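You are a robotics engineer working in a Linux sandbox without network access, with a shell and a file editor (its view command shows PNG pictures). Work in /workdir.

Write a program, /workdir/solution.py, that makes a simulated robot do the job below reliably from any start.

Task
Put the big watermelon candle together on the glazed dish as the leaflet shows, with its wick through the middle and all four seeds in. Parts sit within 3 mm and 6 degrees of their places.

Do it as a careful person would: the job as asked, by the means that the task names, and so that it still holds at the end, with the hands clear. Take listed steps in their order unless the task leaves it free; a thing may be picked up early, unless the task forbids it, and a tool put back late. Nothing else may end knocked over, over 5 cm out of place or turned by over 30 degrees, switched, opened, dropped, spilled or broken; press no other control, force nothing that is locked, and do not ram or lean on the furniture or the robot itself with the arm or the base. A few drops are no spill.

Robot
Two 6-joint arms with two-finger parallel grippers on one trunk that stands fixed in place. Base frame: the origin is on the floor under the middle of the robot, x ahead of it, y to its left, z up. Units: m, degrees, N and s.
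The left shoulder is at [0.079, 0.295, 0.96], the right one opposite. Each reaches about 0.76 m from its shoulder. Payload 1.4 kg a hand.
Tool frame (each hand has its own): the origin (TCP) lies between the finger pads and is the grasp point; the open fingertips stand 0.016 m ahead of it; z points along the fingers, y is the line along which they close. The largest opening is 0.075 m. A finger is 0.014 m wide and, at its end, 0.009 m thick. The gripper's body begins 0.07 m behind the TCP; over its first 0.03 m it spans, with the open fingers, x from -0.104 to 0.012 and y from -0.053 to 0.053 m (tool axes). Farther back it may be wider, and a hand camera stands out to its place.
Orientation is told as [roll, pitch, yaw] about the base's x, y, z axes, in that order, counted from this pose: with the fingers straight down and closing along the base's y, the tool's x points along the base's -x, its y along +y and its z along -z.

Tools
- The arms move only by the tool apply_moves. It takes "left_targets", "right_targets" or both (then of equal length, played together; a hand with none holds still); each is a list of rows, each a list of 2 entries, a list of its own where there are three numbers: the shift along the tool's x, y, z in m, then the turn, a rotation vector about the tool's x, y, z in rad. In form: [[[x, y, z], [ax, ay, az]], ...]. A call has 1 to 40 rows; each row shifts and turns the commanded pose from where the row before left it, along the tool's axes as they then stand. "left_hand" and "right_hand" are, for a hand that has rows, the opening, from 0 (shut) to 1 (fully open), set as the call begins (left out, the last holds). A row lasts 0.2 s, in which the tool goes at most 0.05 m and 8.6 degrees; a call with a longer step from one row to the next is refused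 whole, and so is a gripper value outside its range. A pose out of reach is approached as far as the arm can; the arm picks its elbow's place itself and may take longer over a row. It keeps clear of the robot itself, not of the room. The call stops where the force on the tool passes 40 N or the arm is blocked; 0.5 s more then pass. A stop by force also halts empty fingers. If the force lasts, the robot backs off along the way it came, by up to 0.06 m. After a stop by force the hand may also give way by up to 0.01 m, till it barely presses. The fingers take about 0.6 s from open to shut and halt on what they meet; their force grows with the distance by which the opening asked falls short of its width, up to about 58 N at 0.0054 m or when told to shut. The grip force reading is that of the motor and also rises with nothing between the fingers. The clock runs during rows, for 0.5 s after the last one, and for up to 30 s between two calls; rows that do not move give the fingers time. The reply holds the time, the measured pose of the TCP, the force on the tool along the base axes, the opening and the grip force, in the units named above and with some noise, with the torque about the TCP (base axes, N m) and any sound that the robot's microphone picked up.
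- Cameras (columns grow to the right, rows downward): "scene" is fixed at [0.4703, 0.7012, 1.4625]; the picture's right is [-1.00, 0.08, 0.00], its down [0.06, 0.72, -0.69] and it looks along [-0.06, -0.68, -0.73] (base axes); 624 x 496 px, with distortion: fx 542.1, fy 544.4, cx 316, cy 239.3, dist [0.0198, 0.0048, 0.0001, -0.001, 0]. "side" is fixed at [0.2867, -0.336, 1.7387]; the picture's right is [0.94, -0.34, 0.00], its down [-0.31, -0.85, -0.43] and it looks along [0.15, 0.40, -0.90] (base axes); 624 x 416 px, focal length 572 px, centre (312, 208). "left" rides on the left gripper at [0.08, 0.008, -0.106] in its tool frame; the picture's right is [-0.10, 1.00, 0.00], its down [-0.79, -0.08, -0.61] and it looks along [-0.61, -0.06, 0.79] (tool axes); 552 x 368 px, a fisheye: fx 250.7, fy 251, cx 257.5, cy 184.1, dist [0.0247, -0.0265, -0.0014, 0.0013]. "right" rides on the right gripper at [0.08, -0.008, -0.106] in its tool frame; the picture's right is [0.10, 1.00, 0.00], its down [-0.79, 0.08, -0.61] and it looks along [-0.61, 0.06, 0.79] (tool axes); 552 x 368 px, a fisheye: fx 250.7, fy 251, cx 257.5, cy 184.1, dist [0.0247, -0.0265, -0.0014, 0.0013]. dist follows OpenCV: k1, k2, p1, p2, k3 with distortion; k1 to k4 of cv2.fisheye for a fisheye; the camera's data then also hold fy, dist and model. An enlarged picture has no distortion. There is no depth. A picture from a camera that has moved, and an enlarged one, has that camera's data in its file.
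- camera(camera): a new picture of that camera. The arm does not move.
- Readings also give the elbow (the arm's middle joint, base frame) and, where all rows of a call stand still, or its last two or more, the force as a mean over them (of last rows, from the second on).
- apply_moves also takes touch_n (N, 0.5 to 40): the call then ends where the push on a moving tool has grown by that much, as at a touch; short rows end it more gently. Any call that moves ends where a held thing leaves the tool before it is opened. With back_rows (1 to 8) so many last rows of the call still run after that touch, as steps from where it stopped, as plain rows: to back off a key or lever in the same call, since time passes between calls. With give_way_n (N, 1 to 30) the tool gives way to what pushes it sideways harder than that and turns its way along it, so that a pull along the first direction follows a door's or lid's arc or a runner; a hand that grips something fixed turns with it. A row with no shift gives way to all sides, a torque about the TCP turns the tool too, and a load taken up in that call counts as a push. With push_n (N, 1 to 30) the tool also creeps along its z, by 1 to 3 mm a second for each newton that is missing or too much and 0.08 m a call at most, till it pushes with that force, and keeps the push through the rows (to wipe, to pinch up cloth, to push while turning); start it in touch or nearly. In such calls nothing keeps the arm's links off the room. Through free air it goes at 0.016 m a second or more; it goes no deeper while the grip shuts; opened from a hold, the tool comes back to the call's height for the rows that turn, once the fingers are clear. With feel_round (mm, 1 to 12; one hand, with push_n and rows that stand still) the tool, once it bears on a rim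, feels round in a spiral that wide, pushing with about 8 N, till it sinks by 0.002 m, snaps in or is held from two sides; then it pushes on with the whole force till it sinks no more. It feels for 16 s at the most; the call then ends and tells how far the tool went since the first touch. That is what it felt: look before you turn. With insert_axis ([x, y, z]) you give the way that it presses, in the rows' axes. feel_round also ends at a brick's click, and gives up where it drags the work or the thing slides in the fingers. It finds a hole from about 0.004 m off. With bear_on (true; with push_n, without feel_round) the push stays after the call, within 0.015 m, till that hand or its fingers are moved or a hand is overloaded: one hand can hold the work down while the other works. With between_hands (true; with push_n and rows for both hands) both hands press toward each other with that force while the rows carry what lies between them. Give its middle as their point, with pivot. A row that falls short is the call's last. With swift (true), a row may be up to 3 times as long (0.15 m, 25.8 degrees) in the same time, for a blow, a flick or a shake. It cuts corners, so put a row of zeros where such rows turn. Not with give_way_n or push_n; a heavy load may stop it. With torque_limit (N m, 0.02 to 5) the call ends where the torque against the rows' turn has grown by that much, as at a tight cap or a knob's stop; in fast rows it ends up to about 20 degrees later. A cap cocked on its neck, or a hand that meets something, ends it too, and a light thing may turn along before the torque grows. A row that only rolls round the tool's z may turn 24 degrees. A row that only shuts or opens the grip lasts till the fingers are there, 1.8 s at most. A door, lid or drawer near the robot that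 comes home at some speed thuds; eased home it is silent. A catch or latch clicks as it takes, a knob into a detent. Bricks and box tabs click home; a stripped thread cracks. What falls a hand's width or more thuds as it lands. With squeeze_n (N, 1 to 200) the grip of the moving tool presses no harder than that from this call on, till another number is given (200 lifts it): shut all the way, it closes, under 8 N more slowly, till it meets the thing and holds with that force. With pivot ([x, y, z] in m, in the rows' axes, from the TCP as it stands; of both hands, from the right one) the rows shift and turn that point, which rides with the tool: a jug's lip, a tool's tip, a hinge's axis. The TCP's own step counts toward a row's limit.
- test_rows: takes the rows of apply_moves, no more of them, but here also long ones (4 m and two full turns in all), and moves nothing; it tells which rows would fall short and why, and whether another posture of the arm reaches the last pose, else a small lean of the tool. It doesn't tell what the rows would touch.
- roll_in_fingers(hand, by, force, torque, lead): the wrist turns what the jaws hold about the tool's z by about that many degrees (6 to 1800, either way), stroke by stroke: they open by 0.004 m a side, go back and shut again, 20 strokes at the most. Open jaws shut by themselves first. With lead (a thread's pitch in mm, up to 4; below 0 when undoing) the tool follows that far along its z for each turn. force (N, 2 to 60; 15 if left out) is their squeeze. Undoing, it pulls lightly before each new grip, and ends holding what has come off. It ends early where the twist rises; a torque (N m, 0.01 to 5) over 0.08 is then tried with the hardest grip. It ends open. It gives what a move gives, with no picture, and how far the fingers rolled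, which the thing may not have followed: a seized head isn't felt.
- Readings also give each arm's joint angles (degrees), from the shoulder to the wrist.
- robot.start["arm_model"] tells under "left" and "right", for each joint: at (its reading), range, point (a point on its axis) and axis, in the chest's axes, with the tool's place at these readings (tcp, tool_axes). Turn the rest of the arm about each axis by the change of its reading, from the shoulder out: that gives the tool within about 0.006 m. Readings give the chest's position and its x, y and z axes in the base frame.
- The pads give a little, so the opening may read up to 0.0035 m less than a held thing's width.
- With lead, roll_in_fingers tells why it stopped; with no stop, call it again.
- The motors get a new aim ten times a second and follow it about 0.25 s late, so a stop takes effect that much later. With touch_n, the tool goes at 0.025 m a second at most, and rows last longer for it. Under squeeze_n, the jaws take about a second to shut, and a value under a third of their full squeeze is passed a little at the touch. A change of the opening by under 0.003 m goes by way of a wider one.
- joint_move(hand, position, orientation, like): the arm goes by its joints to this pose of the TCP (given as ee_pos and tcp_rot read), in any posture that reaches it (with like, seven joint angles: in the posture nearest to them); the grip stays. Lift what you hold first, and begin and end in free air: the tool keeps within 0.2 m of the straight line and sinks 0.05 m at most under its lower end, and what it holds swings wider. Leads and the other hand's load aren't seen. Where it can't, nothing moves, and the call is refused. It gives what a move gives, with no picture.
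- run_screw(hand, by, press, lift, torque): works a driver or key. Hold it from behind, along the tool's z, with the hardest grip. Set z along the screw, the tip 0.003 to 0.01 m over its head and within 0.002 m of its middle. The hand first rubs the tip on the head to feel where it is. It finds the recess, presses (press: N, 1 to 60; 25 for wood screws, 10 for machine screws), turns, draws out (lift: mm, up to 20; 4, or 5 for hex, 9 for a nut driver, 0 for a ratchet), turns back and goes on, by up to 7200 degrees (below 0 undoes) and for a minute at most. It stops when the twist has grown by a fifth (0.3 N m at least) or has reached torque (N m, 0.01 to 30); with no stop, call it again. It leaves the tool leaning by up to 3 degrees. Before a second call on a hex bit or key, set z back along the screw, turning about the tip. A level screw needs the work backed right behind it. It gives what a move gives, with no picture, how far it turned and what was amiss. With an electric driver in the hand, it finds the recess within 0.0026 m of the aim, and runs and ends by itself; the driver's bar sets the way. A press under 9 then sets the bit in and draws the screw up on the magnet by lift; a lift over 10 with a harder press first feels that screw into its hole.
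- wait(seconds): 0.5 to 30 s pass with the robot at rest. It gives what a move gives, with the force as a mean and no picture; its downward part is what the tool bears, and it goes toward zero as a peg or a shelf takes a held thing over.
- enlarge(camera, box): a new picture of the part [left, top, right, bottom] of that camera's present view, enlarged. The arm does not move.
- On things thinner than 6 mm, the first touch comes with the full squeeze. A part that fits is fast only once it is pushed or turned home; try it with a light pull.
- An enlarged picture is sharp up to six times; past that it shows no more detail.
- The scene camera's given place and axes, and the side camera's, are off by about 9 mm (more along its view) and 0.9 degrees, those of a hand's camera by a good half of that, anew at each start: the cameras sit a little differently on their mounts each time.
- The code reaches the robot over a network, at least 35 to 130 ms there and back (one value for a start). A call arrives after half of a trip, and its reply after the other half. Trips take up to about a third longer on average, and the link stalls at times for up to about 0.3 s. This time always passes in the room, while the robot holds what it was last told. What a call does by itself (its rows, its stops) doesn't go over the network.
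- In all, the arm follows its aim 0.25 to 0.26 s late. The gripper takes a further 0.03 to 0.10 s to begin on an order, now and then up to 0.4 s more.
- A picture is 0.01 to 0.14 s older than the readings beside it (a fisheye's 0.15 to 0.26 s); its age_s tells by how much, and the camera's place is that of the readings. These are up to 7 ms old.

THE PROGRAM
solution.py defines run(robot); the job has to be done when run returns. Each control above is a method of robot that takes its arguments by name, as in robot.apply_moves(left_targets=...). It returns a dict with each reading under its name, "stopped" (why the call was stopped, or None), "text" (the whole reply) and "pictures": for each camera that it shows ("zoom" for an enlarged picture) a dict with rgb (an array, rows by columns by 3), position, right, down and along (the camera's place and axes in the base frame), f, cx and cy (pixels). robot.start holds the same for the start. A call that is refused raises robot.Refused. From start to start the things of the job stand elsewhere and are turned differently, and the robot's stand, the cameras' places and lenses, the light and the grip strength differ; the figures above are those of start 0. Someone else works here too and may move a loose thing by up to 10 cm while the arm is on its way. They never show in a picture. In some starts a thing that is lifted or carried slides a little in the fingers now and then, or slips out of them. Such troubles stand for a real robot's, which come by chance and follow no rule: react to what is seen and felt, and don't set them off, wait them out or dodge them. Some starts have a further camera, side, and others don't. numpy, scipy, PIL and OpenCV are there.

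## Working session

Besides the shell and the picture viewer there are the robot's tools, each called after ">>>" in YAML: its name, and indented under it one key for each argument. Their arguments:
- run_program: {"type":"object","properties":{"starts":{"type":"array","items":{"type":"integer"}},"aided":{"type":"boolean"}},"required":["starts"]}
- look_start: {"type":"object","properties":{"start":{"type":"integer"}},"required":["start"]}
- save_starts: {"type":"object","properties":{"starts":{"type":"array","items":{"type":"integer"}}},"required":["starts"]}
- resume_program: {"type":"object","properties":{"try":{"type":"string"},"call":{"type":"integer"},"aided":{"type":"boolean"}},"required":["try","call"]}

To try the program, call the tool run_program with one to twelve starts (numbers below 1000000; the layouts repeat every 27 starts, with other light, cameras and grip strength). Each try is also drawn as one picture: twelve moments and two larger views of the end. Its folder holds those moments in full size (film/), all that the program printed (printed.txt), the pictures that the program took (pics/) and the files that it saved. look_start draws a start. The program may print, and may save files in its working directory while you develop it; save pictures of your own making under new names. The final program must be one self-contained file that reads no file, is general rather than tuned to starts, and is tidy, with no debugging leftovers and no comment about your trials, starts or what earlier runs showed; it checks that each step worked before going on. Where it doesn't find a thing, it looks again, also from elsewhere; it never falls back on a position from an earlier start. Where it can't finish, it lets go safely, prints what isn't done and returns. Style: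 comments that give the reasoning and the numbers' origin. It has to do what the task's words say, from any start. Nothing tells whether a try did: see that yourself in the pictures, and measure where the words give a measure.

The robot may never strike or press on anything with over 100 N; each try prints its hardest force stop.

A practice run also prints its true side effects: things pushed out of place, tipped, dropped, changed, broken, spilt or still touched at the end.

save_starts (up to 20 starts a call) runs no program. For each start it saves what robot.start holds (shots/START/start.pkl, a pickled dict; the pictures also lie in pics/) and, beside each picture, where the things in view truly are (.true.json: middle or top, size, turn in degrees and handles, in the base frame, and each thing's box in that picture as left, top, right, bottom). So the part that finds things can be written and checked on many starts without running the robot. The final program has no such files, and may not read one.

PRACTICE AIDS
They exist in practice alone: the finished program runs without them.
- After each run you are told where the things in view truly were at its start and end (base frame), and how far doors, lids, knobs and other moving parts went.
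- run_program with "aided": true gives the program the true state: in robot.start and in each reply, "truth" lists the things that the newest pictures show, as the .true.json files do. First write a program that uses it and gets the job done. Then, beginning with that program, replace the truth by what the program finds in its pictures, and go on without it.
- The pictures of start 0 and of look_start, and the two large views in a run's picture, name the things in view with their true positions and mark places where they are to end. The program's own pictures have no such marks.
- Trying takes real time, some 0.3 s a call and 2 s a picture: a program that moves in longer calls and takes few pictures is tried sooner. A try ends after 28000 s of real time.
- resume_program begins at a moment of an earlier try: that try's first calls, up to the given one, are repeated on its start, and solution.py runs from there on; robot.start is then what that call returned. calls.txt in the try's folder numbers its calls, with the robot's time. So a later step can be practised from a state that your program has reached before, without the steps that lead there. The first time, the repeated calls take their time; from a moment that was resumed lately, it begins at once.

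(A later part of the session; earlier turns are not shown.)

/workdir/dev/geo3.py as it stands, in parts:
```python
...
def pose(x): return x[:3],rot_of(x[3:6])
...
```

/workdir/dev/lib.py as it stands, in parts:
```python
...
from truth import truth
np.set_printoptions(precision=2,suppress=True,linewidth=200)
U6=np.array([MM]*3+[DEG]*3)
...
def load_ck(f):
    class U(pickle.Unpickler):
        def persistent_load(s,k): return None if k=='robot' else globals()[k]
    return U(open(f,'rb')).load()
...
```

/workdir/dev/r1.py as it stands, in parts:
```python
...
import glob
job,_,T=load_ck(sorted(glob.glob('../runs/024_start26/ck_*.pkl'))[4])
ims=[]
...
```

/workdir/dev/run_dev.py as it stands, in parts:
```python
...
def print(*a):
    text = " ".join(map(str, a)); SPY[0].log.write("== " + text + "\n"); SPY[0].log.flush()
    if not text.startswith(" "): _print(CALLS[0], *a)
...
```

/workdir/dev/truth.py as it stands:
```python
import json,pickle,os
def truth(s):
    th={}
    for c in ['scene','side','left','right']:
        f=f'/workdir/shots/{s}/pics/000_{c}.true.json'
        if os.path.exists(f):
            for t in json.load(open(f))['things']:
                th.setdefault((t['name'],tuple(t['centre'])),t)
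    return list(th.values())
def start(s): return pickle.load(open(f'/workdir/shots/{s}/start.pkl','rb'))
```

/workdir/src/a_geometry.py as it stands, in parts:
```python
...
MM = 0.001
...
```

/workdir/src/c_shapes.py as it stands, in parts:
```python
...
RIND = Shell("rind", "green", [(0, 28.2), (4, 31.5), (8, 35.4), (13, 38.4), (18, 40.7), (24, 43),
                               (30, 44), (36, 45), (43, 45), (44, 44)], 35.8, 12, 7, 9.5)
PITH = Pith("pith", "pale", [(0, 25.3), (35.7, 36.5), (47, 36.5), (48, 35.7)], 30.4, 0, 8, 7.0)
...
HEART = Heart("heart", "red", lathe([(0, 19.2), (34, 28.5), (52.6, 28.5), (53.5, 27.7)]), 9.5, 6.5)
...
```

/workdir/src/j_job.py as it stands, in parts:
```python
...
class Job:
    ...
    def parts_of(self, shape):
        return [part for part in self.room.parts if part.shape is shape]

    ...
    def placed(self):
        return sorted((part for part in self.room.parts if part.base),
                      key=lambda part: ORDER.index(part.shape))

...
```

```bash
cd /workdir/runs; for r in 026_start0 026_start4 026_start22; do echo $r; grep "^== " $r/calls.log | grep -v "move" | head -12 | cut -c1-110; grep -E "seated_fit|_line_up|_check_held" $r/fits.log | grep -v seed | head -32 | cut -c1-120; done; grep -h "TRUE" 02[3-6]*/calls.log | cut -c1-200
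```

```text
026_start0
==   short -1.6 [ 0.1  0.  -1.6  0.2  1.4  0.1]
==   rind ('0.94', array([ 1.2,  0.2, -0. ,  0.1, -0.1,  0. ]))
==   short 0.4 [-0.2 -0.3  0.4  1.2  1.4 -0.1]
==   pith ('0.86', array([-0.7, -0.6, -0. ,  0.1, -0.2,  0. ]))
==   short -0.7 [-0.3 -0.7 -0.7  0.9  0.9 -0.1]
==   wick ('0.84', array([ 0.4,  1.2,  0. ,  0.2, -0.1,  0. ]))
== the heart is not where it was seen
==   short 0.2 [-1.3 -1.8  0.2 -1.   1.2 -0.1]
==   heart ('0.87', array([-1.6, -0.9, -0.1, -0.2,  0. ,  0.2]))
==   wick ('0.93', array([-1.9, -2.4, -0. ,  0.2, -0.1, -0. ]))
==   short 5.2 [ 1.7  1.1  5.2 -0.8  0.4  0.6]
==   short 0.4 [-1.8 -1.8  0.4 -1.1  1.1 -1. ]
0066_0048_rind__fit_held _check_held sup 0.98 n 83 moved [ 0.1  0.1 -0.  -0.1  0.2 -0.3] at [472.6 240.1 755.3]
0071_0049_rind__fit_held _check_held sup 0.98 n 82 moved [-0.1 -0.2 -0.3  0.1  0.1 -1.5] at [476.6  85.5 768.1]
0071_0050_dish__refit _line_up sup 1.00 n 53 moved [-0.1 -0.1 -0.  -0.1  0.1 -0. ] at [477.5  85.1 739. ]
0085_0051_dish_seated_fit check_seats sup 0.98 n 63 moved [ 0.3 -1.   0.3 -0.2 -0.  -0. ] at [477.9  84.2 739.3]
0085_0052_rind_seated_fit check_seats sup 0.94 n 93 moved [ 1.2  0.2 -0.   0.1 -0.1  0. ] at [478.8  85.4 748.5]
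0101_0056_pith__fit_held _check_held sup 0.96 n 153 moved [ 0.4  0.8 -0.1  0.   0.2  0.2] at [455.9 380.8 757.1]
0105_0057_pith__fit_held _check_held sup 0.91 n 176 moved [-0.1  0.2 -0.   0.2 -0.4  0.1] at [478.1  86.7 802.8]
0105_0058_rind__refit _line_up sup 0.98 n 57 moved [ 1.   0.4  0.2 -0.4  0.   0. ] at [479.9  85.8 748.7]
0113_0059_dish_seated_fit check_seats sup 1.00 n 79 moved [ 1.4  0.8  0.4 -0.1 -0.2  0. ] at [479.   86.  739.4]
0113_0060_rind_seated_fit check_seats sup 0.93 n 72 moved [ 0.6 -0.8 -0.   0.   0.1 -0. ] at [479.5  84.6 748.5]
0113_0061_pith_seated_fit check_seats sup 0.86 n 138 moved [ 0.3 -0.4 -0.   0.  -0.3  0. ] at [478.7  84.  755.4]
0131_0068_wick__fit_held _check_held sup 0.81 n 78 moved [ 0.3  0.  -0.   0.  -0.3  0.1] at [393.7 265.9 756. ]
0136_0069_wick__fit_held _check_held sup 0.88 n 78 moved [ 0.1  0.2  0.   0.1 -0.1  0.2] at [476.7  85.3 814. ]
0136_0070_pith__refit _line_up sup 1.00 n 137 moved [ 0.5  2.5 -0.1  0.2  0.1 -0. ] at [479.2  86.5 755.4]
0145_0071_dish_seated_fit check_seats sup 1.00 n 81 moved [ 0.5  1.   0.7  0.1 -0.1  0. ] at [478.1  86.3 739.7]
0145_0072_pith_seated_fit check_seats sup 0.92 n 133 moved [-0.   0.1 -0.   0.1  0.  -0. ] at [478.7  84.1 755.4]
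0145_0073_wick_seated_fit check_seats sup 0.84 n 104 moved [ 1.1  0.4  0.   0.1 -0.2 -0. ] at [479.1  85.2 761.4]
0192_0118_heart__fit_held _check_held sup 0.95 n 220 moved [-0.3  0.7  0.   0.4  0.6  0.6] at [595.7 -78.4 752.2]
0197_0119_heart__fit_held _check_held sup 0.93 n 220 moved [ 0.1  0.2 -0.  -0.   0.  -0.1] at [477.   84.2 837.6]
0197_0120_pith__refit _line_up sup 0.89 n 113 moved [ 1.4 -0.1  0.1 -0.2 -0.2  0. ] at [480.1  84.  755.5]
0211_0121_dish_seated_fit check_seats sup 1.00 n 43 moved [ 1.8 -0.3  0.6  0.2 -0.3  0. ] at [479.4  85.  739.6]
0211_0122_pith_seated_fit check_seats sup 0.84 n 89 moved [-0.5  0.5 -0.  -0.1 -0.  -0. ] at [478.2  84.6 755.4]
0211_0123_heart_seated_fit check_seats sup 0.87 n 133 moved [-0.9 -1.6 -0.1 -0.1  0.1  0.2] at [476.6  83.7 761.8]
0211_0124_dish_seated_fit check_seats sup 1.00 n 43 moved [-0.  -0.1  0.1  0.  -0.   0. ] at [477.5  85.2 739.1]
0211_0125_pith_seated_fit check_seats sup 0.77 n 66 moved [-0.  -0.1 -0.  -0.  -0.   0. ] at [478.2  84.6 755.3]
0211_0126_wick_seated_fit check_seats sup 0.93 n 14 moved [-1.7 -2.6 -0.1  0.   0.  -0. ] at [476.3  82.1 761.3]
0242_0302_heart__refit _line_up sup 0.95 n 105 moved [ 2.1  0.1  0.2  0.2 -0.4 -0.1] at [478.7  83.8 762. ]
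0249_0303_heart__refit _line_up sup 0.94 n 100 moved [ 2.7  1.4  0.4  0.3 -0.4  0.6] at [479.3  85.1 762.2]
0260_0304_dish_seated_fit check_seats sup 0.00 n 0 moved [0. 0. 0. 0. 0. 0.] at [477.6  85.2 739. ]
0260_0305_heart_seated_fit check_seats sup 0.96 n 125 moved [ 2.9  1.1  0.1  0.2 -0.1 -0.1] at [479.5  84.8 761.9]
0302_0439_heart__refit _line_up sup 0.87 n 84 moved [ 3.9  0.5  0.1 -0.6 -0.   1.4] at [483.4  85.3 761.9]
0309_0440_dish_seated_fit check_seats sup 0.00 n 5 moved [0. 0. 0. 0. 0. 0.] at [477.6  85.2 739. ]
026_start4
==   short -1.9 [-1.5 -0.6 -1.9  1.1  1.1 -0.7]
==   rind ('0.97', array([ 0.2, -0.9, -0. ,  0. , -0. , -0. ]))
==   short -0.9 [-0.7  0.5 -0.9  1.3  2.3 -1.2]
==   pith ('0.88', array([ 0.5,  0.3, -0. ,  0. , -0. ,  0. ]))
==   short -0.4 [ 1.6 -1.2 -0.4  0.1  0.1  0.7]
==   wick ('0.92', array([ 1.6, -1.4, -0. ,  0. , -0.1,  0. ]))
==   short 0.6 [-0.3  0.1  0.6  1.3  2.1  0.5]
==   heart ('0.72', array([-0.6,  0.2, -0. ,  0.1, -0.1,  0.5]))
==   wick ('1.00', array([-0.4,  0.3, -0. ,  0.1, -0. , -0. ]))
==   short 1.0 [-1.3 -1.4  1.  -0.7  1.5  2.4]
==   seed None
==   seed ('0.89', array([ 0.4,  0.7,  0. , -0. , -0. ,  0.8]))
0064_0048_rind__fit_held _check_held sup 1.00 n 84 moved [ 0.4 -0.7  0.9 -0.9 -0.6  0.9] at [528.4 335.7 756.9]
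0070_0049_rind__fit_held _check_held sup 0.99 n 84 moved [-0.1  0.1 -0.1  0.2  0.1 -0. ] at [373.9  91.1 768.6]
0070_0050_dish__refit _line_up sup 1.00 n 55 moved [ 0.5  1.7  0.2  0.  -0.3 -0. ] at [374.6  91.4 739.2]
0076_0051_dish_seated_fit check_seats sup 1.00 n 61 moved [ 0.7  0.7  0.4 -0.  -0.4 -0. ] at [374.8  90.4 739.4]
0076_0052_rind_seated_fit check_seats sup 0.97 n 93 moved [ 0.2 -0.9 -0.   0.  -0.  -0. ] at [374.2  88.9 748.5]
0090_0056_pith__fit_held _check_held sup 0.96 n 150 moved [ 0.9  1.4 -0.1  0.8  0.5  0.5] at [362.4 337.4 757.9]
0094_0057_pith__fit_held _check_held sup 0.88 n 171 moved [-0.1 -0.2  0.2 -0.6 -0.3  0.2] at [374.1  90.3 802. ]
0094_0058_rind__refit _line_up sup 0.98 n 57 moved [ 0.7  0.4  0.1 -0.3 -0.2  0. ] at [374.9  89.3 748.6]
0105_0059_dish_seated_fit check_seats sup 1.00 n 77 moved [ 0.6  0.   0.4 -0.1 -0.2 -0. ] at [374.6  89.8 739.4]
0105_0060_rind_seated_fit check_seats sup 0.97 n 72 moved [ 0.1 -0.1 -0.   0.  -0.  -0. ] at [374.3  88.8 748.5]
0105_0061_pith_seated_fit check_seats sup 0.88 n 138 moved [ 0.6 -0.5 -0.  -0.  -0.   0. ] at [374.8  89.1 755.5]
0121_0068_wick__fit_held _check_held sup 0.81 n 78 moved [ 0.4 -0.   0.  -0.1 -0.3  0.3] at [316.1 238.1 758.4]
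0125_0069_wick__fit_held _check_held sup 0.85 n 78 moved [-0.   0.  -0.   0.1  0.   0.3] at [373.5  90.4 814.2]
0125_0070_pith__refit _line_up sup 0.94 n 132 moved [ 1.   0.5 -0.2 -0.1 -0.2  0. ] at [375.7  89.6 755.2]
0134_0071_dish_seated_fit check_seats sup 1.00 n 81 moved [ 1.4 -0.1  0.2 -0.2 -0.3  0. ] at [375.4  89.6 739.2]
0134_0072_pith_seated_fit check_seats sup 0.90 n 128 moved [-0.  0. -0.  0. -0. -0.] at [374.7  89.1 755.4]
0134_0073_wick_seated_fit check_seats sup 0.92 n 104 moved [ 2.3 -2.  -0.   0.  -0.   0. ] at [376.3  87.7 761.4]
0146_0077_heart__fit_held _check_held sup 0.87 n 222 moved [-0.6 -0.   0.2  0.2  0.5 -0. ] at [532.8 190.4 757.5]
0150_0078_heart__fit_held _check_held sup 0.80 n 224 moved [-0.3  0.6 -1.2  0.3  0.5 -2.8] at [372.3  90.  836.2]
0150_0079_pith__refit _line_up sup 0.97 n 76 moved [-0.2 -1.5 -0.2 -0.  -0.1  0. ] at [374.6  87.6 755.3]
0159_0080_dish_seated_fit check_seats sup 0.97 n 80 moved [ 0.4 -1.2  0.4 -0.2 -0.   0. ] at [374.4  88.6 739.4]
0159_0081_pith_seated_fit check_seats sup 0.78 n 74 moved [ 0.2 -1.5 -0.  -0.   0.   0. ] at [374.9  87.6 755.4]
0159_0082_heart_seated_fit check_seats sup 0.72 n 174 moved [ 0.1 -0.4 -0.   0.1 -0.1  0.5] at [374.4  87.9 761.9]
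0159_0083_dish_seated_fit check_seats sup 0.97 n 80 moved [ 0.   0.   0.1 -0.  -0.   0. ] at [374.1  89.8 739.1]
0159_0084_pith_seated_fit check_seats sup 0.83 n 88 moved [-0. -0. -0.  0.  0. -0.] at [374.9  87.6 755.4]
0159_0085_wick_seated_fit check_seats sup 1.00 n 15 moved [ 0.4 -1.8  0.   0.   0.  -0. ] at [374.5  87.9 761.4]
0190_0254_heart__refit _line_up sup 0.87 n 162 moved [-0.1 -0.7 -0.  -0.4 -0.4 -0.2] at [374.3  87.2 761.9]
0201_0255_dish_seated_fit check_seats sup 0.95 n 21 moved [-0.3 -0.2  0.   0.   0.   0. ] at [373.7  89.6 739. ]
0201_0256_heart_seated_fit check_seats sup 0.95 n 153 moved [-0.7 -0.3  0.  -0.1 -0.1  2.2] at [373.6  87.5 761.9]
0205_0258_dish_seated_fit check_seats sup 1.00 n 25 moved [ 0.5  0.1  0.  -0.  -0.1  0. ] at [374.6  89.9 739. ]
0205_0259_heart_seated_fit check_seats sup 0.94 n 144 moved [-0.2 -0.6 -0.  -0.2 -0.2 -0.2] at [373.4  86.9 761.9]
0220_0264_heart__refit _line_up sup 0.93 n 89 moved [ 0.5 -0.1 -0.  -0.2 -0.7 -0.1] at [373.9  86.9 761.8]
026_start22
==   short -1.2 [-1.4  0.7 -1.2  0.8  1.5  1.2]
==   rind ('0.94', array([-0.3,  0.4,  0. ,  0. ,  0. , -0. ]))
==   short 0.4 [-0.7  0.2  0.4  0.3  0.6  0.1]
==   pith ('0.83', array([ 0.8,  0.6, -0. ,  0. , -0.2, -0. ]))
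==   short 0.1 [-0.2  0.   0.1  0.9  0.9  0.1]
==   wick None
==   wick None
==   wick ('0.76', array([ 0.2, -1.1, -0. , -0.1,  0. ,  0. ]))
== the heart is not where it was seen
==   short 0.6 [-0.6 -0.1  0.6 -1.1  1.3  0.4]
==   heart ('0.73', array([-1.3, -0.6, -0. ,  0.1, -0.1, -0.8]))
==   wick ('1.00', array([-1.6, -0.6,  0. , -0. ,  0.1,  0. ]))
0064_0048_rind__fit_held _check_held sup 0.99 n 79 moved [-0.7 -0.5  0.4  0.   0.  -0.9] at [573.6 230.1 755. ]
0069_0049_rind__fit_held _check_held sup 0.99 n 79 moved [-0.1 -0.  -0.1  0.1  0.2 -0.3] at [484.   23.3 767.8]
0069_0050_dish__refit _line_up sup 1.00 n 54 moved [-0.1  1.8  0.4  0.1 -0.1 -0. ] at [484.3  23.5 739.4]
0081_0051_dish_seated_fit check_seats sup 1.00 n 62 moved [ 0.4  1.1  0.6  0.1 -0.3 -0. ] at [484.8  22.8 739.6]
0081_0052_rind_seated_fit check_seats sup 0.94 n 90 moved [-0.3  0.4  0.   0.   0.  -0. ] at [484.1  22.1 748.5]
0094_0056_pith__fit_held _check_held sup 0.92 n 167 moved [-0.2  1.9 -1.1  1.3 -0.1  0. ] at [392.4 284.  756.3]
0098_0057_pith__fit_held _check_held sup 0.92 n 168 moved [-0.5  0.   0.2  0.2  0.3  0.2] at [483.4  22.6 802.1]
0098_0058_rind__refit _line_up sup 0.89 n 57 moved [ 1.8  2.5  0.2  0.7 -1.  -0. ] at [485.9  24.6 748.7]
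0108_0059_dish_seated_fit check_seats sup 0.99 n 70 moved [ 0.6  0.7  0.7  0.1 -0.2  0. ] at [485.   22.4 739.7]
0108_0060_rind_seated_fit check_seats sup 0.95 n 65 moved [ 0.5  0.2  0.  -0.  -0.1  0. ] at [484.6  22.3 748.5]
0108_0061_pith_seated_fit check_seats sup 0.83 n 139 moved [ 0.5  1.  -0.   0.  -0.1  0. ] at [485.4  22.9 755.5]
0127_0068_wick__fit_held _check_held sup 0.91 n 86 moved [-0.  -0.8  0.1 -0.8  0.1 -0.2] at [669.6  73.  760.5]
0131_0069_wick__fit_held _check_held sup 0.85 n 86 moved [-0.3  0.2 -0.   0.2  0.2  0.3] at [484.1  21.7 812.5]
0131_0070_pith__refit _line_up sup 0.94 n 125 moved [ 1.3 -0.8 -0.2 -0.3 -0.3 -0. ] at [486.6  22.1 755.3]
0139_0071_dish_seated_fit check_seats sup 1.00 n 40 moved [ 0.8 -0.7  0.  -0.2 -0.3 -0. ] at [485.2  21.  739. ]
0139_0072_pith_seated_fit check_seats sup 0.89 n 150 moved [ 0.1 -0.1 -0.1 -0.1  0.1 -0. ] at [485.5  22.8 755.4]
0139_0073_wick_seated_fit check_seats sup 0.54 n 46 moved [-1.5 -0.3 -0.  -0.  -0.  -0. ] at [483.3  21.7 761.4]
0142_0074_dish_seated_fit check_seats sup 0.99 n 79 moved [ 1.8  0.   0.5 -0.1 -0.3 -0. ] at [486.2  21.7 739.5]
0142_0075_pith_seated_fit check_seats sup 0.82 n 162 moved [-0.  -0.  -0.  -0.1  0.  -0. ] at [485.5  22.8 755.4]
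0142_0076_wick_seated_fit check_seats sup 0.63 n 84 moved [ 0.3 -0.7 -0.   0.1  0.  -0. ] at [485.2  21.3 761.3]
0144_0077_dish_seated_fit check_seats sup 1.00 n 79 moved [ 1.  -0.2  0.4 -0.1 -0.   0. ] at [485.4  21.5 739.4]
0144_0078_pith_seated_fit check_seats sup 0.81 n 162 moved [-0.1 -0.1 -0.  -0.   0.1 -0. ] at [485.4  22.7 755.3]
0144_0079_wick_seated_fit check_seats sup 0.76 n 86 moved [ 0.8 -0.4 -0.   0.  -0.2 -0. ] at [485.5  21.6 761.3]
0185_0124_heart__fit_held _check_held sup 0.85 n 226 moved [ 0.3 -0.2 -0.1  0.1 -0.  -0.1] at [ 432.6 -430.4  745.6]
0190_0125_heart__fit_held _check_held sup 0.86 n 226 moved [0.  0.1 0.  0.1 0.  0.1] at [483.3  21.8 836.9]
0190_0126_pith__refit _line_up sup 0.83 n 121 moved [ 1.3  0.3  0.1  0.2 -0.4  0. ] at [486.7  22.9 755.4]
0204_0127_dish_seated_fit check_seats sup 0.98 n 49 moved [ 1.   0.   0.9  0.  -0.4  0. ] at [485.4  21.7 739.9]
0204_0128_pith_seated_fit check_seats sup 0.89 n 66 moved [ 0.4  0.4 -0.   0.2 -0.   0. ] at [485.8  23.  755.3]
0204_0129_heart_seated_fit check_seats sup 0.73 n 153 moved [-0.6  0.1 -0.  -0.1 -0.1 -0.8] at [484.5  22.5 761.8]
0204_0130_dish_seated_fit check_seats sup 1.00 n 48 moved [-0.1 -0.   0.1  0.  -0.   0. ] at [484.3  21.6 739.1]
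0204_0131_pith_seated_fit check_seats sup 0.91 n 67 moved [-0.  0. -0.  0.  0. -0.] at [485.8  23.1 755.3]
0204_0132_wick_seated_fit check_seats sup 1.00 n 14 moved [-0.5  0.5  0.   0.   0.  -0. ] at [484.2  22.5 761.3]
== TRUE rind 1.0 z0 t0 | pith 1.0 z0 t0 | wick 1.0 z0 t0 | heart 1.0 z0 t0 | seed 0.6 z0 t0 y0 | seed 0.8 z0 t0 y1 | seed 1.5 z0 t0 y1 | seed 0.6 z0 t0 y-1
== TRUE rind 2.2 z0 t0 | pith 3.0 z0 t0 | wick 3.0 z0 t0 | heart 3.0 z0 t0 | seed 2.3 z0 t0 y0 | seed 2.6 z0 t0 y2 | seed 2.8 z0 t0 y0 | seed 3.5 z0 t0 y-1
== TRUE rind 1.0 z0 t0 | pith 2.0 z0 t0 | wick 3.0 z0 t0 | heart 3.0 z0 t0 | seed 2.8 z0 t0 y0 | seed 2.3 z0 t0 y1 | seed 2.6 z0 t0 y-1 | seed 3.5 z0 t0 y0
```

```bash
cd /workdir/dev; cat > q3.py <<'E'
from lib import *
for R in sorted(glob.glob(sys.argv[1])):
    print(R); last=None; dish0=None
    for f in sorted(glob.glob(R+'/ck_*.pkl')):
        try: job,n,T=load_ck(f)
        except Exception as e: print(e); break
        if not T: continue
        d=[t['centre'] for t in T if 'dish' in t['name']]
        if d: dish0=np.array(d[0])
        if dish0 is None: continue
        s=''
        for k,sh in (('rind',RIND),('pith',PITH),('heart',HEART)):
            p=job.parts_of(sh)
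            if p and p[0].base:
                t=[t['centre'] for t in T if k in t['name']]
                s+=f" | {k} est {(p[0].pose[:2,3]-job.room.dish.pose[:2,3])/MM} true {(np.array(t[0])-dish0)[:2]/MM if t else None}"
        if s: print('  ',n,len(job.placed()),'dish',dish0[:2] if d else '-',s.replace('. ','.0').replace('  ',' '))
E
sed -i 's/precision=2/precision=1/' q3.py; (echo "import numpy; "; cat q3.py) > /dev/null; sed -i '1a np.set_printoptions(precision=1)' q3.py; OMP_NUM_THREADS=1 python3 q3.py '/workdir/runs/026_start[04]'
```

```text
/workdir/runs/026_start0
   85 1 dish [0.5 0.1]  | rind est [1.2 0.2] true [1.00.]
   113 2 dish [0.5 0.1]  | rind est [ 1.9 -0.6] true [ 2.0-1.] | pith est [ 1.1 -1.2] true [ 1.0-1.]
   145 3 dish [0.5 0.1]  | rind est [ 1.9 -0.6] true [ 2.0-1.] | pith est [ 1.1 -1.1] true [ 1.0-1.]
   153 3 dish [0.5 0.1]  | rind est [ 1.9 -0.6] true [ 2.0-1.] | pith est [ 1.1 -1.1] true [ 1.0-1.]
   211 4 dish [0.5 0.1]  | rind est [ 1.9 -0.6] true [ 1.0-1.] | pith est [ 0.6 -0.7] true [ 0.0-1.] | heart est [-1.0 -1.5] true [-1.0-1.]
   260 5 dish [0.5 0.1]  | rind est [ 1.9 -0.6] true [ 1.0-1.] | pith est [ 0.6 -0.7] true [ 1.0-1.] | heart est [ 1.9 -0.4] true [ 1.0-1.]
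   281 5 dish [0.5 0.1]  | rind est [ 1.9 -0.6] true [ 1.0-1.] | pith est [ 0.6 -0.7] true [ 1.0-1.] | heart est [ 1.9 -0.4] true [ 1.0-1.]
   309 6 dish [0.5 0.1]  | rind est [ 1.9 -0.6] true [ 2.0-1.] | pith est [ 0.6 -0.7] true [ 3.0-1.] | heart est [ 5.2 -0.7] true [4.00.]
   332 6 dish [0.5 0.1]  | rind est [ 1.9 -0.6] true [ 2.0-1.] | pith est [ 0.6 -0.7] true [ 3.0-1.] | heart est [ 5.2 -0.7] true [4.00.]
   359 7 dish [0.5 0.1]  | rind est [ 1.9 -0.6] true [ 2.0-1.] | pith est [ 0.6 -0.7] true [3.00.] | heart est [ 2.4 -0.1] true [3.00.]
   382 7 dish [0.5 0.1]  | rind est [ 1.9 -0.6] true [ 2.0-1.] | pith est [ 0.6 -0.7] true [3.00.] | heart est [ 2.4 -0.1] true [3.00.]
   410 8 dish [0.5 0.1]  | rind est [ 1.9 -0.6] true [ 2.0-1.] | pith est [ 0.6 -0.7] true [3.00.] | heart est [1.9 0.8] true [3.00.]
   416 8 dish [0.5 0.1]  | rind est [ 1.9 -0.6] true [ 2.0-1.] | pith est [ 2.7 -0.5] true [3.00.] | heart est [2.0 0.7] true [3.00.]
/workdir/runs/026_start4
   76 1 dish [0.4 0.1]  | rind est [ 0.2 -0.9] true [ 0.0-1.]
   105 2 dish [0.4 0.1]  | rind est [ 0.3 -1.0] true [ 0.0-1.] | pith est [ 0.7 -0.7] true [ 1.0-1.]
   134 3 dish [0.4 0.1]  | rind est [ 0.3 -1.0] true [ 0.0-1.] | pith est [ 0.7 -0.6] true [ 1.0-1.]
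   159 4 dish [0.4 0.1]  | rind est [ 0.3 -1.0] true [ 0.0-1.] | pith est [ 0.9 -2.1] true [ 1.0-2.] | heart est [ 0.3 -1.9] true [ 0.0-2.]
   205 5 dish [0.4 0.1]  | rind est [ 0.3 -1.0] true [ 0.0-1.] | pith est [ 0.9 -2.1] true [ 0.0-2.] | heart est [-0.6 -2.8] true [-1.0-2.]
   229 6 dish [0.4 0.1]  | rind est [ 0.3 -1.0] true [ 0.0-1.] | pith est [ 0.9 -2.1] true [ 0.0-2.] | heart est [-0.2 -2.0] true [ 0.0-3.]
   252 7 dish [0.4 0.1]  | rind est [ 0.3 -1.0] true [ 0.0-1.] | pith est [ 0.9 -2.1] true [ 0.0-2.] | heart est [ 0.5 -2.2] true [ 0.0-3.]
   260 7 dish [0.4 0.1]  | rind est [ 0.3 -1.0] true [ 0.0-1.] | pith est [ 0.9 -2.1] true [ 0.0-2.] | heart est [ 0.5 -2.2] true [ 0.0-3.]
   302 8 dish [0.4 0.1]  | rind est [ 0.3 -1.0] true [ 0.0-1.] | pith est [ 0.9 -2.1] true [ 0.0-2.] | heart est [-0.4 -3.2] true [ 0.0-3.]
   308 8 dish [0.4 0.1]  | rind est [ 0.3 -1.0] true [ 0.0-1.] | pith est [ 0.2 -2.1] true [ 0.0-2.] | heart est [-0.2 -2.6] true [ 0.0-3.]
```

```bash
cd /workdir && cat src/a_geometry.py src/b_vision.py
```

```text
import collections
import itertools
import math

import cv2
import numpy as np
from scipy.spatial.transform import Rotation

MM = 0.001
DEG = math.pi / 180
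UP = np.array([0.0, 0.0, 1.0])


class Trouble(Exception):
    """A step did not work; the text tells what was seen or felt."""


class NotFound(Trouble):
    """A part has been looked for everywhere."""


# ---------------------------------------------------------------------------------------------
# Poses (4 x 4 matrices)
# ---------------------------------------------------------------------------------------------

def shift(x=0.0, y=0.0, z=0.0):
    pose = np.eye(4)
    pose[:3, 3] = x, y, z
    return pose


def spin(axis, angle):
    """A turn about the axis "x", "y" or "z"."""
    i, j = {"x": (1, 2), "y": (2, 0), "z": (0, 1)}[axis]
    pose = np.eye(4)
    pose[i, i] = pose[j, j] = math.cos(angle)
    pose[j, i], pose[i, j] = math.sin(angle), -math.sin(angle)
    return pose


def offset(step):
    """The pose for six numbers: a shift and a rotation vector."""
    pose = shift(*step[:3])
    pose[:3, :3] = cv2.Rodrigues(np.array(step[3:6], float))[0]
    return pose


def inverse(pose):
    back = np.eye(4)
    back[:3, :3] = pose[:3, :3].T
    back[:3, 3] = -pose[:3, 3] @ pose[:3, :3]
    return back


def carry(pose, points):
    return np.asarray(points, float) @ pose[:3, :3].T + pose[:3, 3]


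def nudged(pose, step):
    """The pose shifted, and turned about its own origin, along the outer axes."""
    moved = offset(step)
    moved[:3, :3] = moved[:3, :3] @ pose[:3, :3]
    moved[:3, 3] += pose[:3, 3]
    return moved


def gap(pose, goal):
    """The step with which nudged() takes the pose to the goal."""
    turn = Rotation.from_matrix(goal[:3, :3] @ pose[:3, :3].T).as_rotvec()
    return np.concatenate([goal[:3, 3] - pose[:3, 3], turn])


def raised(pose, height):
    return shift(z=height) @ pose


def spread_of(across, height, turn):
    """The sizes of a step's six numbers, from millimetres and degrees."""
    return np.array([across * MM] * 2 + [height * MM] + [turn * DEG] * 3)


def tilt_of(pose):
    return math.acos(min(1.0, max(-1.0, pose[2, 2])))


def bearing(vector):
    return math.atan2(vector[1], vector[0])


def wrapped(angle, period=2 * math.pi):
    return (angle + period / 2) % period - period / 2


def length(vectors):
    return np.linalg.norm(vectors, axis=-1)


def unit(vectors):
    return vectors / (length(vectors)[..., None] + 1e-12)


def circle(radius, height, count=72):
    angle = np.linspace(0, 2 * math.pi, count, endpoint=False)
    return np.stack([radius * np.cos(angle), radius * np.sin(angle), np.full(count, height)], 1)


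def box(xs, ys, zs):
    return np.array(list(itertools.product(xs, ys, zs)), float)


# ---------------------------------------------------------------------------------------------
# The arm's links, as robot.start["arm_model"] and the readings give them
# ---------------------------------------------------------------------------------------------

SIDE = {"left": 1.0, "right": -1.0}
SHOULDER_OUT, UPPER_ARM, FOREARM, WRIST = 0.02, 0.264, 0.25224, 0.074
ELBOW_KINK = 13.76 * DEG                        # the elbow's reading when the arm is straight
TCP_FROM_WRIST = np.array([0.044, 0.0, 0.1663])  # in the tool's axes
FINGERS_DOWN = np.diag([-1.0, 1.0, -1.0, 1.0])
# Joints: azimuth, shoulder, elbow, wrist pitch, wrist roll, spin.
JOINT_LOW = np.array([-100, -88, 14, -88, -88, -118]) * DEG
JOINT_HIGH = np.array([100, 118, 175, 88, 88, 118]) * DEG
SHOULDER = np.eye(6)[1]
MAX_OPENING = 0.075


def arm_root(hand):
    return np.array([0.06, 0.3 * SIDE[hand], 0.96])


def tool_turn(heading, pitch):
    """The fingers close along a level line and point toward the heading by the pitch."""
    return spin("z", heading) @ spin("y", -pitch) @ FINGERS_DOWN


def tool_at(hand, q):
    """The tool's pose for the joint angles q."""
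    forearm, wrist = q[1] + q[2] - ELBOW_KINK, q[1] + q[2] + q[3]
    out = (SHOULDER_OUT + UPPER_ARM * math.sin(q[1]) + FOREARM * math.sin(forearm)
           + WRIST * math.sin(wrist))
    up = UPPER_ARM * math.cos(q[1]) + FOREARM * math.cos(forearm) + WRIST * math.cos(wrist)
    pose = (spin("z", q[0]) @ spin("y", wrist - math.pi) @ spin("x", q[4]) @ spin("z", q[5])
            @ FINGERS_DOWN)
    pose[:3, 3] = (arm_root(hand) + [out * math.cos(q[0]), out * math.sin(q[0]), up]
                   + pose[:3, :3] @ TCP_FROM_WRIST)
    return pose


def joints_for(hand, pose):
    """The joint angles (elbow up) for a pose of the tool, or None beyond the arm's length."""
    centre = pose[:3, 3] - pose[:3, :3] @ TCP_FROM_WRIST - arm_root(hand)
    azimuth = bearing(centre)
    turn = spin("z", -azimuth) @ pose @ FINGERS_DOWN
    wrist = math.atan2(turn[0, 2], turn[2, 2]) + math.pi
    out = math.hypot(centre[0], centre[1]) - SHOULDER_OUT - WRIST * math.sin(wrist)
    up = centre[2] - WRIST * math.cos(wrist)
    cosine = (out ** 2 + up ** 2 - UPPER_ARM ** 2 - FOREARM ** 2) / (2 * UPPER_ARM * FOREARM)
    if abs(cosine) > 1:
        return None
    bend = math.acos(cosine)
    shoulder = math.atan2(out, up) - math.atan2(FOREARM * math.sin(bend),
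                                                UPPER_ARM + FOREARM * cosine)
    elbow = bend + ELBOW_KINK
    return np.array([azimuth, shoulder, elbow, wrist - shoulder - elbow,
                     -math.asin(min(1.0, max(-1.0, turn[1, 2]))),
                     math.atan2(turn[1, 0], turn[1, 1])])


def jacobian(pose_of, values, step=1e-5):
    """How pose_of(values) shifts and turns with each of the values."""
    pose = pose_of(values)
    return np.stack([gap(pose, pose_of(values + step * row)) for row in np.eye(len(values))],
                    1) / step


# ---------------------------------------------------------------------------------------------
# Pictures
# ---------------------------------------------------------------------------------------------

def ramp(value, low, high):
    return np.clip((value - low) / (high - low), 0.0, 1.0)


def tone(colours, name):
    """How much colours look like a material, from 0 to 1.

    The colours are relative to the grey board's, which takes out the camera's cast and the
    light's strength. Hues are judged by ratios, so that shade does not change them. Each ramp
    lies between the material's value and that of the things it is seen against.
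    """
    r, g, b = (colours[..., i] + 0.1 for i in range(3))  # the 0.1 calms the grain in dark pixels
    if name == "red":
        return ramp(r / g, 1.35, 1.9)
    if name == "green":
        return np.minimum(ramp(g / r, 1.04, 1.4), ramp(g / b, 0.92, 1.08))
    if name == "teal":
        return ramp(np.minimum(g, b) / r, 1.08, 1.5)
    if name == "wood":
        return ramp(r / b, 1.05, 1.55)
    if name == "grey":
        return 1 - ramp(r / b, 1.0, 1.55)
    if name == "lit red":
        return ramp(r, 0.5, 2.0)
    if name == "pale":
        return ramp(np.log(g), -0.9, 0.9)
    if name == "steel":  # bright and a little blue
        return ramp(np.log(b) + 1.5 * np.clip(np.log(b / r), -0.05, 0.2), -0.9, 1.1)
    return 1 - ramp(np.maximum(np.maximum(r, g), b), 0.3, 1.2)  # dark


def camera_pose(data):
    """Where a picture's camera is read to be."""
    u, _, vt = np.linalg.svd(np.column_stack([data["right"], data["down"], data["along"]]))
    pose = shift(*data["position"])
    pose[:3, :3] = u @ vt
    return pose


def sample(image, pixels):
    """The image's values at pixel places (a pixel's middle lies at its index + 0.5)."""
    flat = np.clip(pixels.reshape(-1, 2), -9, 9999).astype(np.float32) - 0.5
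    rows = np.resize(flat, (len(flat) // 1024 + 1, 1024, 2))  # remap takes no very long rows
    values = cv2.remap(image, rows, None, cv2.INTER_LINEAR, borderMode=cv2.BORDER_REPLICATE)
    return values.reshape(-1, *image.shape[2:])[:len(flat)].reshape(pixels.shape[:-1]
                                                                     + image.shape[2:])


class Picture:
    """A hand camera's picture, fisheye or enlarged, with the camera's pose."""

    def __init__(self, data, pose, grey):
        self.colours = (data["rgb"] / grey).astype(np.float32)
        self.burnt = (data["rgb"][..., 1] > 245).astype(np.uint8)
        self.pose = pose
        self.focal = np.array([data["f"], data.get("fy", data["f"])], float)
        self.centre = np.array([data["cx"], data["cy"]], float)
        self.lens = np.array(data["dist"], float) if data.get("model") == "fisheye" else None
        self.size = np.array(self.colours.shape[1::-1])
        self.hidden = np.ones(self.colours.shape[:2], np.uint8)  # 1 where there is nothing to see
        self.hidden[2:-2, 2:-2] = 0
        if self.lens is not None:
            # The fisheye's picture ends in a black ring, some 63 degrees from its axis.
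            v, u = np.indices(self.hidden.shape)
            self.hidden[np.hypot(u - self.centre[0], v - self.centre[1]) > 1.05 * data["f"]] = 1

    @property
    def eye(self):
        return self.pose[:3, 3]

    def _bent(self, angle):
        return angle * (1 + angle ** 2 * np.polyval(self.lens[::-1], angle ** 2))

    def pixels(self, points):
        local = (np.asarray(points, float) - self.eye) @ self.pose[:3, :3]
        if self.lens is None:
            scale = 1 / np.maximum(local[..., 2], 1e-4)
        else:
            off_axis = length(local[..., :2]) + 1e-12
            angle = np.minimum(np.arctan2(off_axis, local[..., 2]), 1.5)
            scale = self._bent(angle) / off_axis
        return local[..., :2] * scale[..., None] * self.focal + self.centre

    def rays(self, pixels):
        flat = (np.asarray(pixels, float) - self.centre) / self.focal
        depth = np.ones(flat.shape[:-1])
        if self.lens is not None:
            angle = bent = length(flat) + 1e-12
            for _ in range(8):
                angle = angle * bent / self._bent(angle)
            depth = bent / np.tan(angle)
        return unit(np.concatenate([flat, depth[..., None]], -1)) @ self.pose[:3, :3].T

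    def on_level(self, pixels, height):
        rays = self.rays(pixels)
        return self.eye + rays * ((height - self.eye[2]) / np.minimum(rays[..., 2], -0.02))[..., None]

    def scale_at(self, point):
        """Pixels per metre."""
        return self.focal[0] / length(point - self.eye)

    def sees(self, pixels):
        return sample(self.hidden, pixels) == 0

    def silhouette(self, points, margin=0):
        """A mask of the points' convex hull, grown by the margin in pixels."""
        mask = np.zeros_like(self.hidden)
        corners = np.clip(self.pixels(points) - 0.5, -3000, 3000) * 8
        hull = cv2.convexHull(corners.astype(np.int32))
        cv2.fillConvexPoly(mask, hull, 1, cv2.LINE_8, 3)
        if margin >= 1:
            cv2.polylines(mask, [hull], True, 1, int(2 * margin), cv2.LINE_8, 3)
        return mask

    def without(self, solids, margin=1.0 * MM):
        """The same picture with convex solids blanked out, each with a margin around it."""
        rest = Picture.__new__(Picture)
        rest.__dict__.update(self.__dict__, hidden=self.hidden.copy())
        for points in solids:
            if ((points - self.eye) @ self.pose[:3, 2]).min() > 0.01 or self.lens is not None:
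                rest.hidden |= self.silhouette(points, 1 + margin * self.scale_at(points.mean(0)))
        return rest


# ---------------------------------------------------------------------------------------------
# Fitting a model's edges to pictures
# ---------------------------------------------------------------------------------------------

class Edge:
    """Points along a model's edge; the material lies on the side away from 'outward'."""

    def __init__(self, corners, inside, material, spacing, closed=True):
        corners = np.asarray(corners, float)
        if closed:
            corners = np.vstack([corners, corners[:1]])
        sides = np.diff(corners, axis=0)
        ends = np.cumsum(length(sides))
        places = np.arange(spacing / 2, ends[-1], spacing)
        side = np.searchsorted(ends, places)
        self.along = unit(sides)[side]
        self.points = corners[side + 1] - self.along * (ends[side] - places)[:, None]
        self.outward = unit(self.points - inside)
        self.material = material

    def only(self, keep):
        self.points, self.along, self.outward = (a[keep] for a in (self.points, self.along,
                                                                   self.outward))
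        return self

    def moved(self, pose):
        self.points = carry(pose, self.points)
        self.along, self.outward = (way @ pose[:3, :3].T for way in (self.along, self.outward))
        return self

    def around_hollow(self):
        self.outward = -self.outward
        return self


def outline(points, eye, material, spacing):
    """The edge of a convex solid as seen from the eye."""
    middle = points.mean(0)
    ahead = unit(middle - eye)
    across = np.linalg.svd(ahead[None])[2][1:]
    flat = (points - eye) @ across.T / ((points - eye) @ ahead)[:, None]
    hull = cv2.convexHull(flat.astype(np.float32), returnPoints=False)[:, 0]
    return Edge(points[hull], middle, material, spacing)


def find_edges(picture, pose, edge, reach):
    """Searches across a model's edge, within reach pixels, for the step out of its material.

    Gives the model's points in view, their normals in the picture, the pixels found and whether
    a step was there at all.
    """
    pixels = picture.pixels(carry(pose, edge.points))
    along, outward = (picture.pixels(carry(pose, edge.points + 1e-4 * way)) - pixels
                      for way in (edge.along, edge.outward))
    normals = unit(along)[:, ::-1] * [1, -1]
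    normals *= np.sign(np.sum(normals * outward, 1))[:, None]
    stride = max(0.5, reach / 12)
    steps = np.arange(-math.ceil(reach / stride) - 2, math.ceil(reach / stride) + 3) * stride
    # Three parallel lines, averaged, take out most of the grain.
    lines = (pixels[:, None, None] + steps[:, None] * normals[:, None, None]
             + np.array([-1.2, 0, 1.2])[:, None, None] * unit(along)[:, None, None])
    free = picture.sees(lines[:, 1])
    keep = free[:, len(steps) // 2]
    if not keep.any():
        return edge.points[keep], normals[keep], pixels[keep], keep[keep]
    profile = sample(picture.colours, lines[keep]).mean(1)
    free = free[keep]
    # The drop of the material's tone tells which step is meant. The plain change of colour,
    # which blur does not shift to either side, tells where exactly it lies.
    match = tone(profile, edge.material)
    drop = (match[:, :-4] - match[:, 4:]) * (free[:, :-4] & free[:, 4:])
    if edge.material == "pale":  # in shade a pale thing may be the darker side
        drop = np.maximum(drop, -0.5 * drop)
    change = length(profile[:, 3:-1] - profile[:, 1:-3]) + length(profile[:, 4:] - profile[:, :-4])
    middle = steps[2:-2]
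    score = np.sqrt(np.maximum(drop, 0) * change) * (1 - 0.4 * (middle / reach) ** 2)
    rows = np.arange(len(score))
    best = np.clip(score.argmax(1), 2, len(middle) - 3)
    found = drop[rows, best] > 0.03
    best += np.stack([change[rows, best + k] for k in (-1, 0, 1)]).argmax(0) - 1
    before, at, after = (change[rows, best + k] for k in (-1, 0, 1))
    fine = np.clip((after - before) / np.maximum(4 * at - 2 * before - 2 * after, 1e-6), -1, 1)
    places = pixels[keep] + (middle[best] + fine * stride)[:, None] * normals[keep]
    # Where both sides of an edge are burnt out to white, its absence says nothing.
    counts = found | (sample(picture.burnt, pixels[keep] + normals[keep]) == 0)
    return edge.points[keep][counts], normals[keep][counts], places[counts], found[counts]


class Fit:
    """Moves a model from a guessed pose till its edges lie on those in the pictures.

    edges(eye) gives the model's edges as seen from a point of its own frame. The spread (six
    standard deviations or a covariance, as for nudged) says how far the guess may be off, and
    the reach how far to search at first, in metres.
    """

    EDGE_ERROR = 0.35  # pixels: what is left of an edge's place after a good fit
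    INDEPENDENT = 40   # neighbouring points err alike: a picture counts as so many at the most
    SIZE_ERROR = 0.15 * MM  # a model seems too large or small by so much, at its outline

    def __init__(self, pictures, edges, guess, spread, reach):
        spread = np.asarray(spread, float)
        prior = np.diag(spread ** -2.0) if spread.ndim == 1 else np.linalg.inv(spread)
        self.pose, self.information = guess, np.zeros((6, 6))
        self.support, self.seen = 0.0, 0
        self.covariance = np.linalg.inv(prior)
        first = edges(carry(inverse(guess), pictures[0].eye))
        if not first:
            return
        scale = pictures[0].scale_at(carry(guess, first[0].points.mean(0)))
        least = max(2.5, 0.55 * MM * scale)  # the models are true to about a quarter of this
        reach = max(least, reach * scale)
        rounds = math.ceil(math.log(reach / least) / math.log(1.5)) + 1
        for pixels in list(np.geomspace(reach, least, rounds)) + [least]:
            matches = []
            for picture in pictures:
                eye = carry(inverse(self.pose), picture.eye)
                found = [find_edges(picture, self.pose, edge, pixels) for edge in edges(eye)]
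                if found:
                    matches.append((picture, *(np.concatenate(a) for a in zip(*found))))
            self.seen = sum(len(match[1]) for match in matches)
            matches = [match for match in matches if len(match[1])]
            if self.seen < 6:
                self.support = 0.0
                return
            for softness in (0.6, 0.35, 0.24):
                self._step(matches, guess, prior, softness * pixels)
        self.covariance = np.linalg.inv(self.information + prior)

    def _step(self, matches, guess, prior, softness):
        """One Gauss-Newton step; points farther off than the softness count less and less."""
        self.information, pull, agreeing = np.zeros((6, 6)), np.zeros(6), 0
        for picture, points, normals, places, found in matches:
            points = carry(self.pose, points)
            pixels = picture.pixels(points)
            misses = np.sum((places - pixels) * normals, 1)
            slopes = np.stack([np.sum((picture.pixels(points + 1e-5 * axis) - pixels) * normals, 1)
                               for axis in np.eye(3)], 1) / 1e-5
            spokes = points - points.mean(0)
            size = length(spokes).mean() + 1e-9
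            growth = np.sum(slopes * spokes, 1) / size
            slopes = np.hstack([slopes, np.cross(points - self.pose[:3, 3], slopes)])
            weights = found / (1 + (misses / softness) ** 2)
            weights *= (min(1.0, self.INDEPENDENT / max(1, len(points)))
                        / (self.EDGE_ERROR * softness / 0.6) ** 2)
            # What a slightly wrong size explains as well is not put down to the distance.
            weighed = slopes.T * weights
            weighed -= (np.outer(weighed @ growth, growth * weights)
                        / (growth ** 2 @ weights + self.SIZE_ERROR ** -2))
            self.information += weighed @ slopes
            pull += weighed @ misses
            # The big parts' edges are chamfered, and the light may pick out either side of that.
            chamfer = min(0.005 * size, 0.2 * MM) * picture.scale_at(points.mean(0))
            agreeing += np.sum(found & (np.abs(misses) < 2 * softness + chamfer))
        self.support = agreeing / self.seen
        step = np.linalg.solve(self.information + prior, pull + prior @ gap(self.pose, guess))
        self.pose = nudged(self.pose, step)


def support_of(fit):
    """The share of the model's points in view that lie on an edge of the picture."""
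    return fit.support
```

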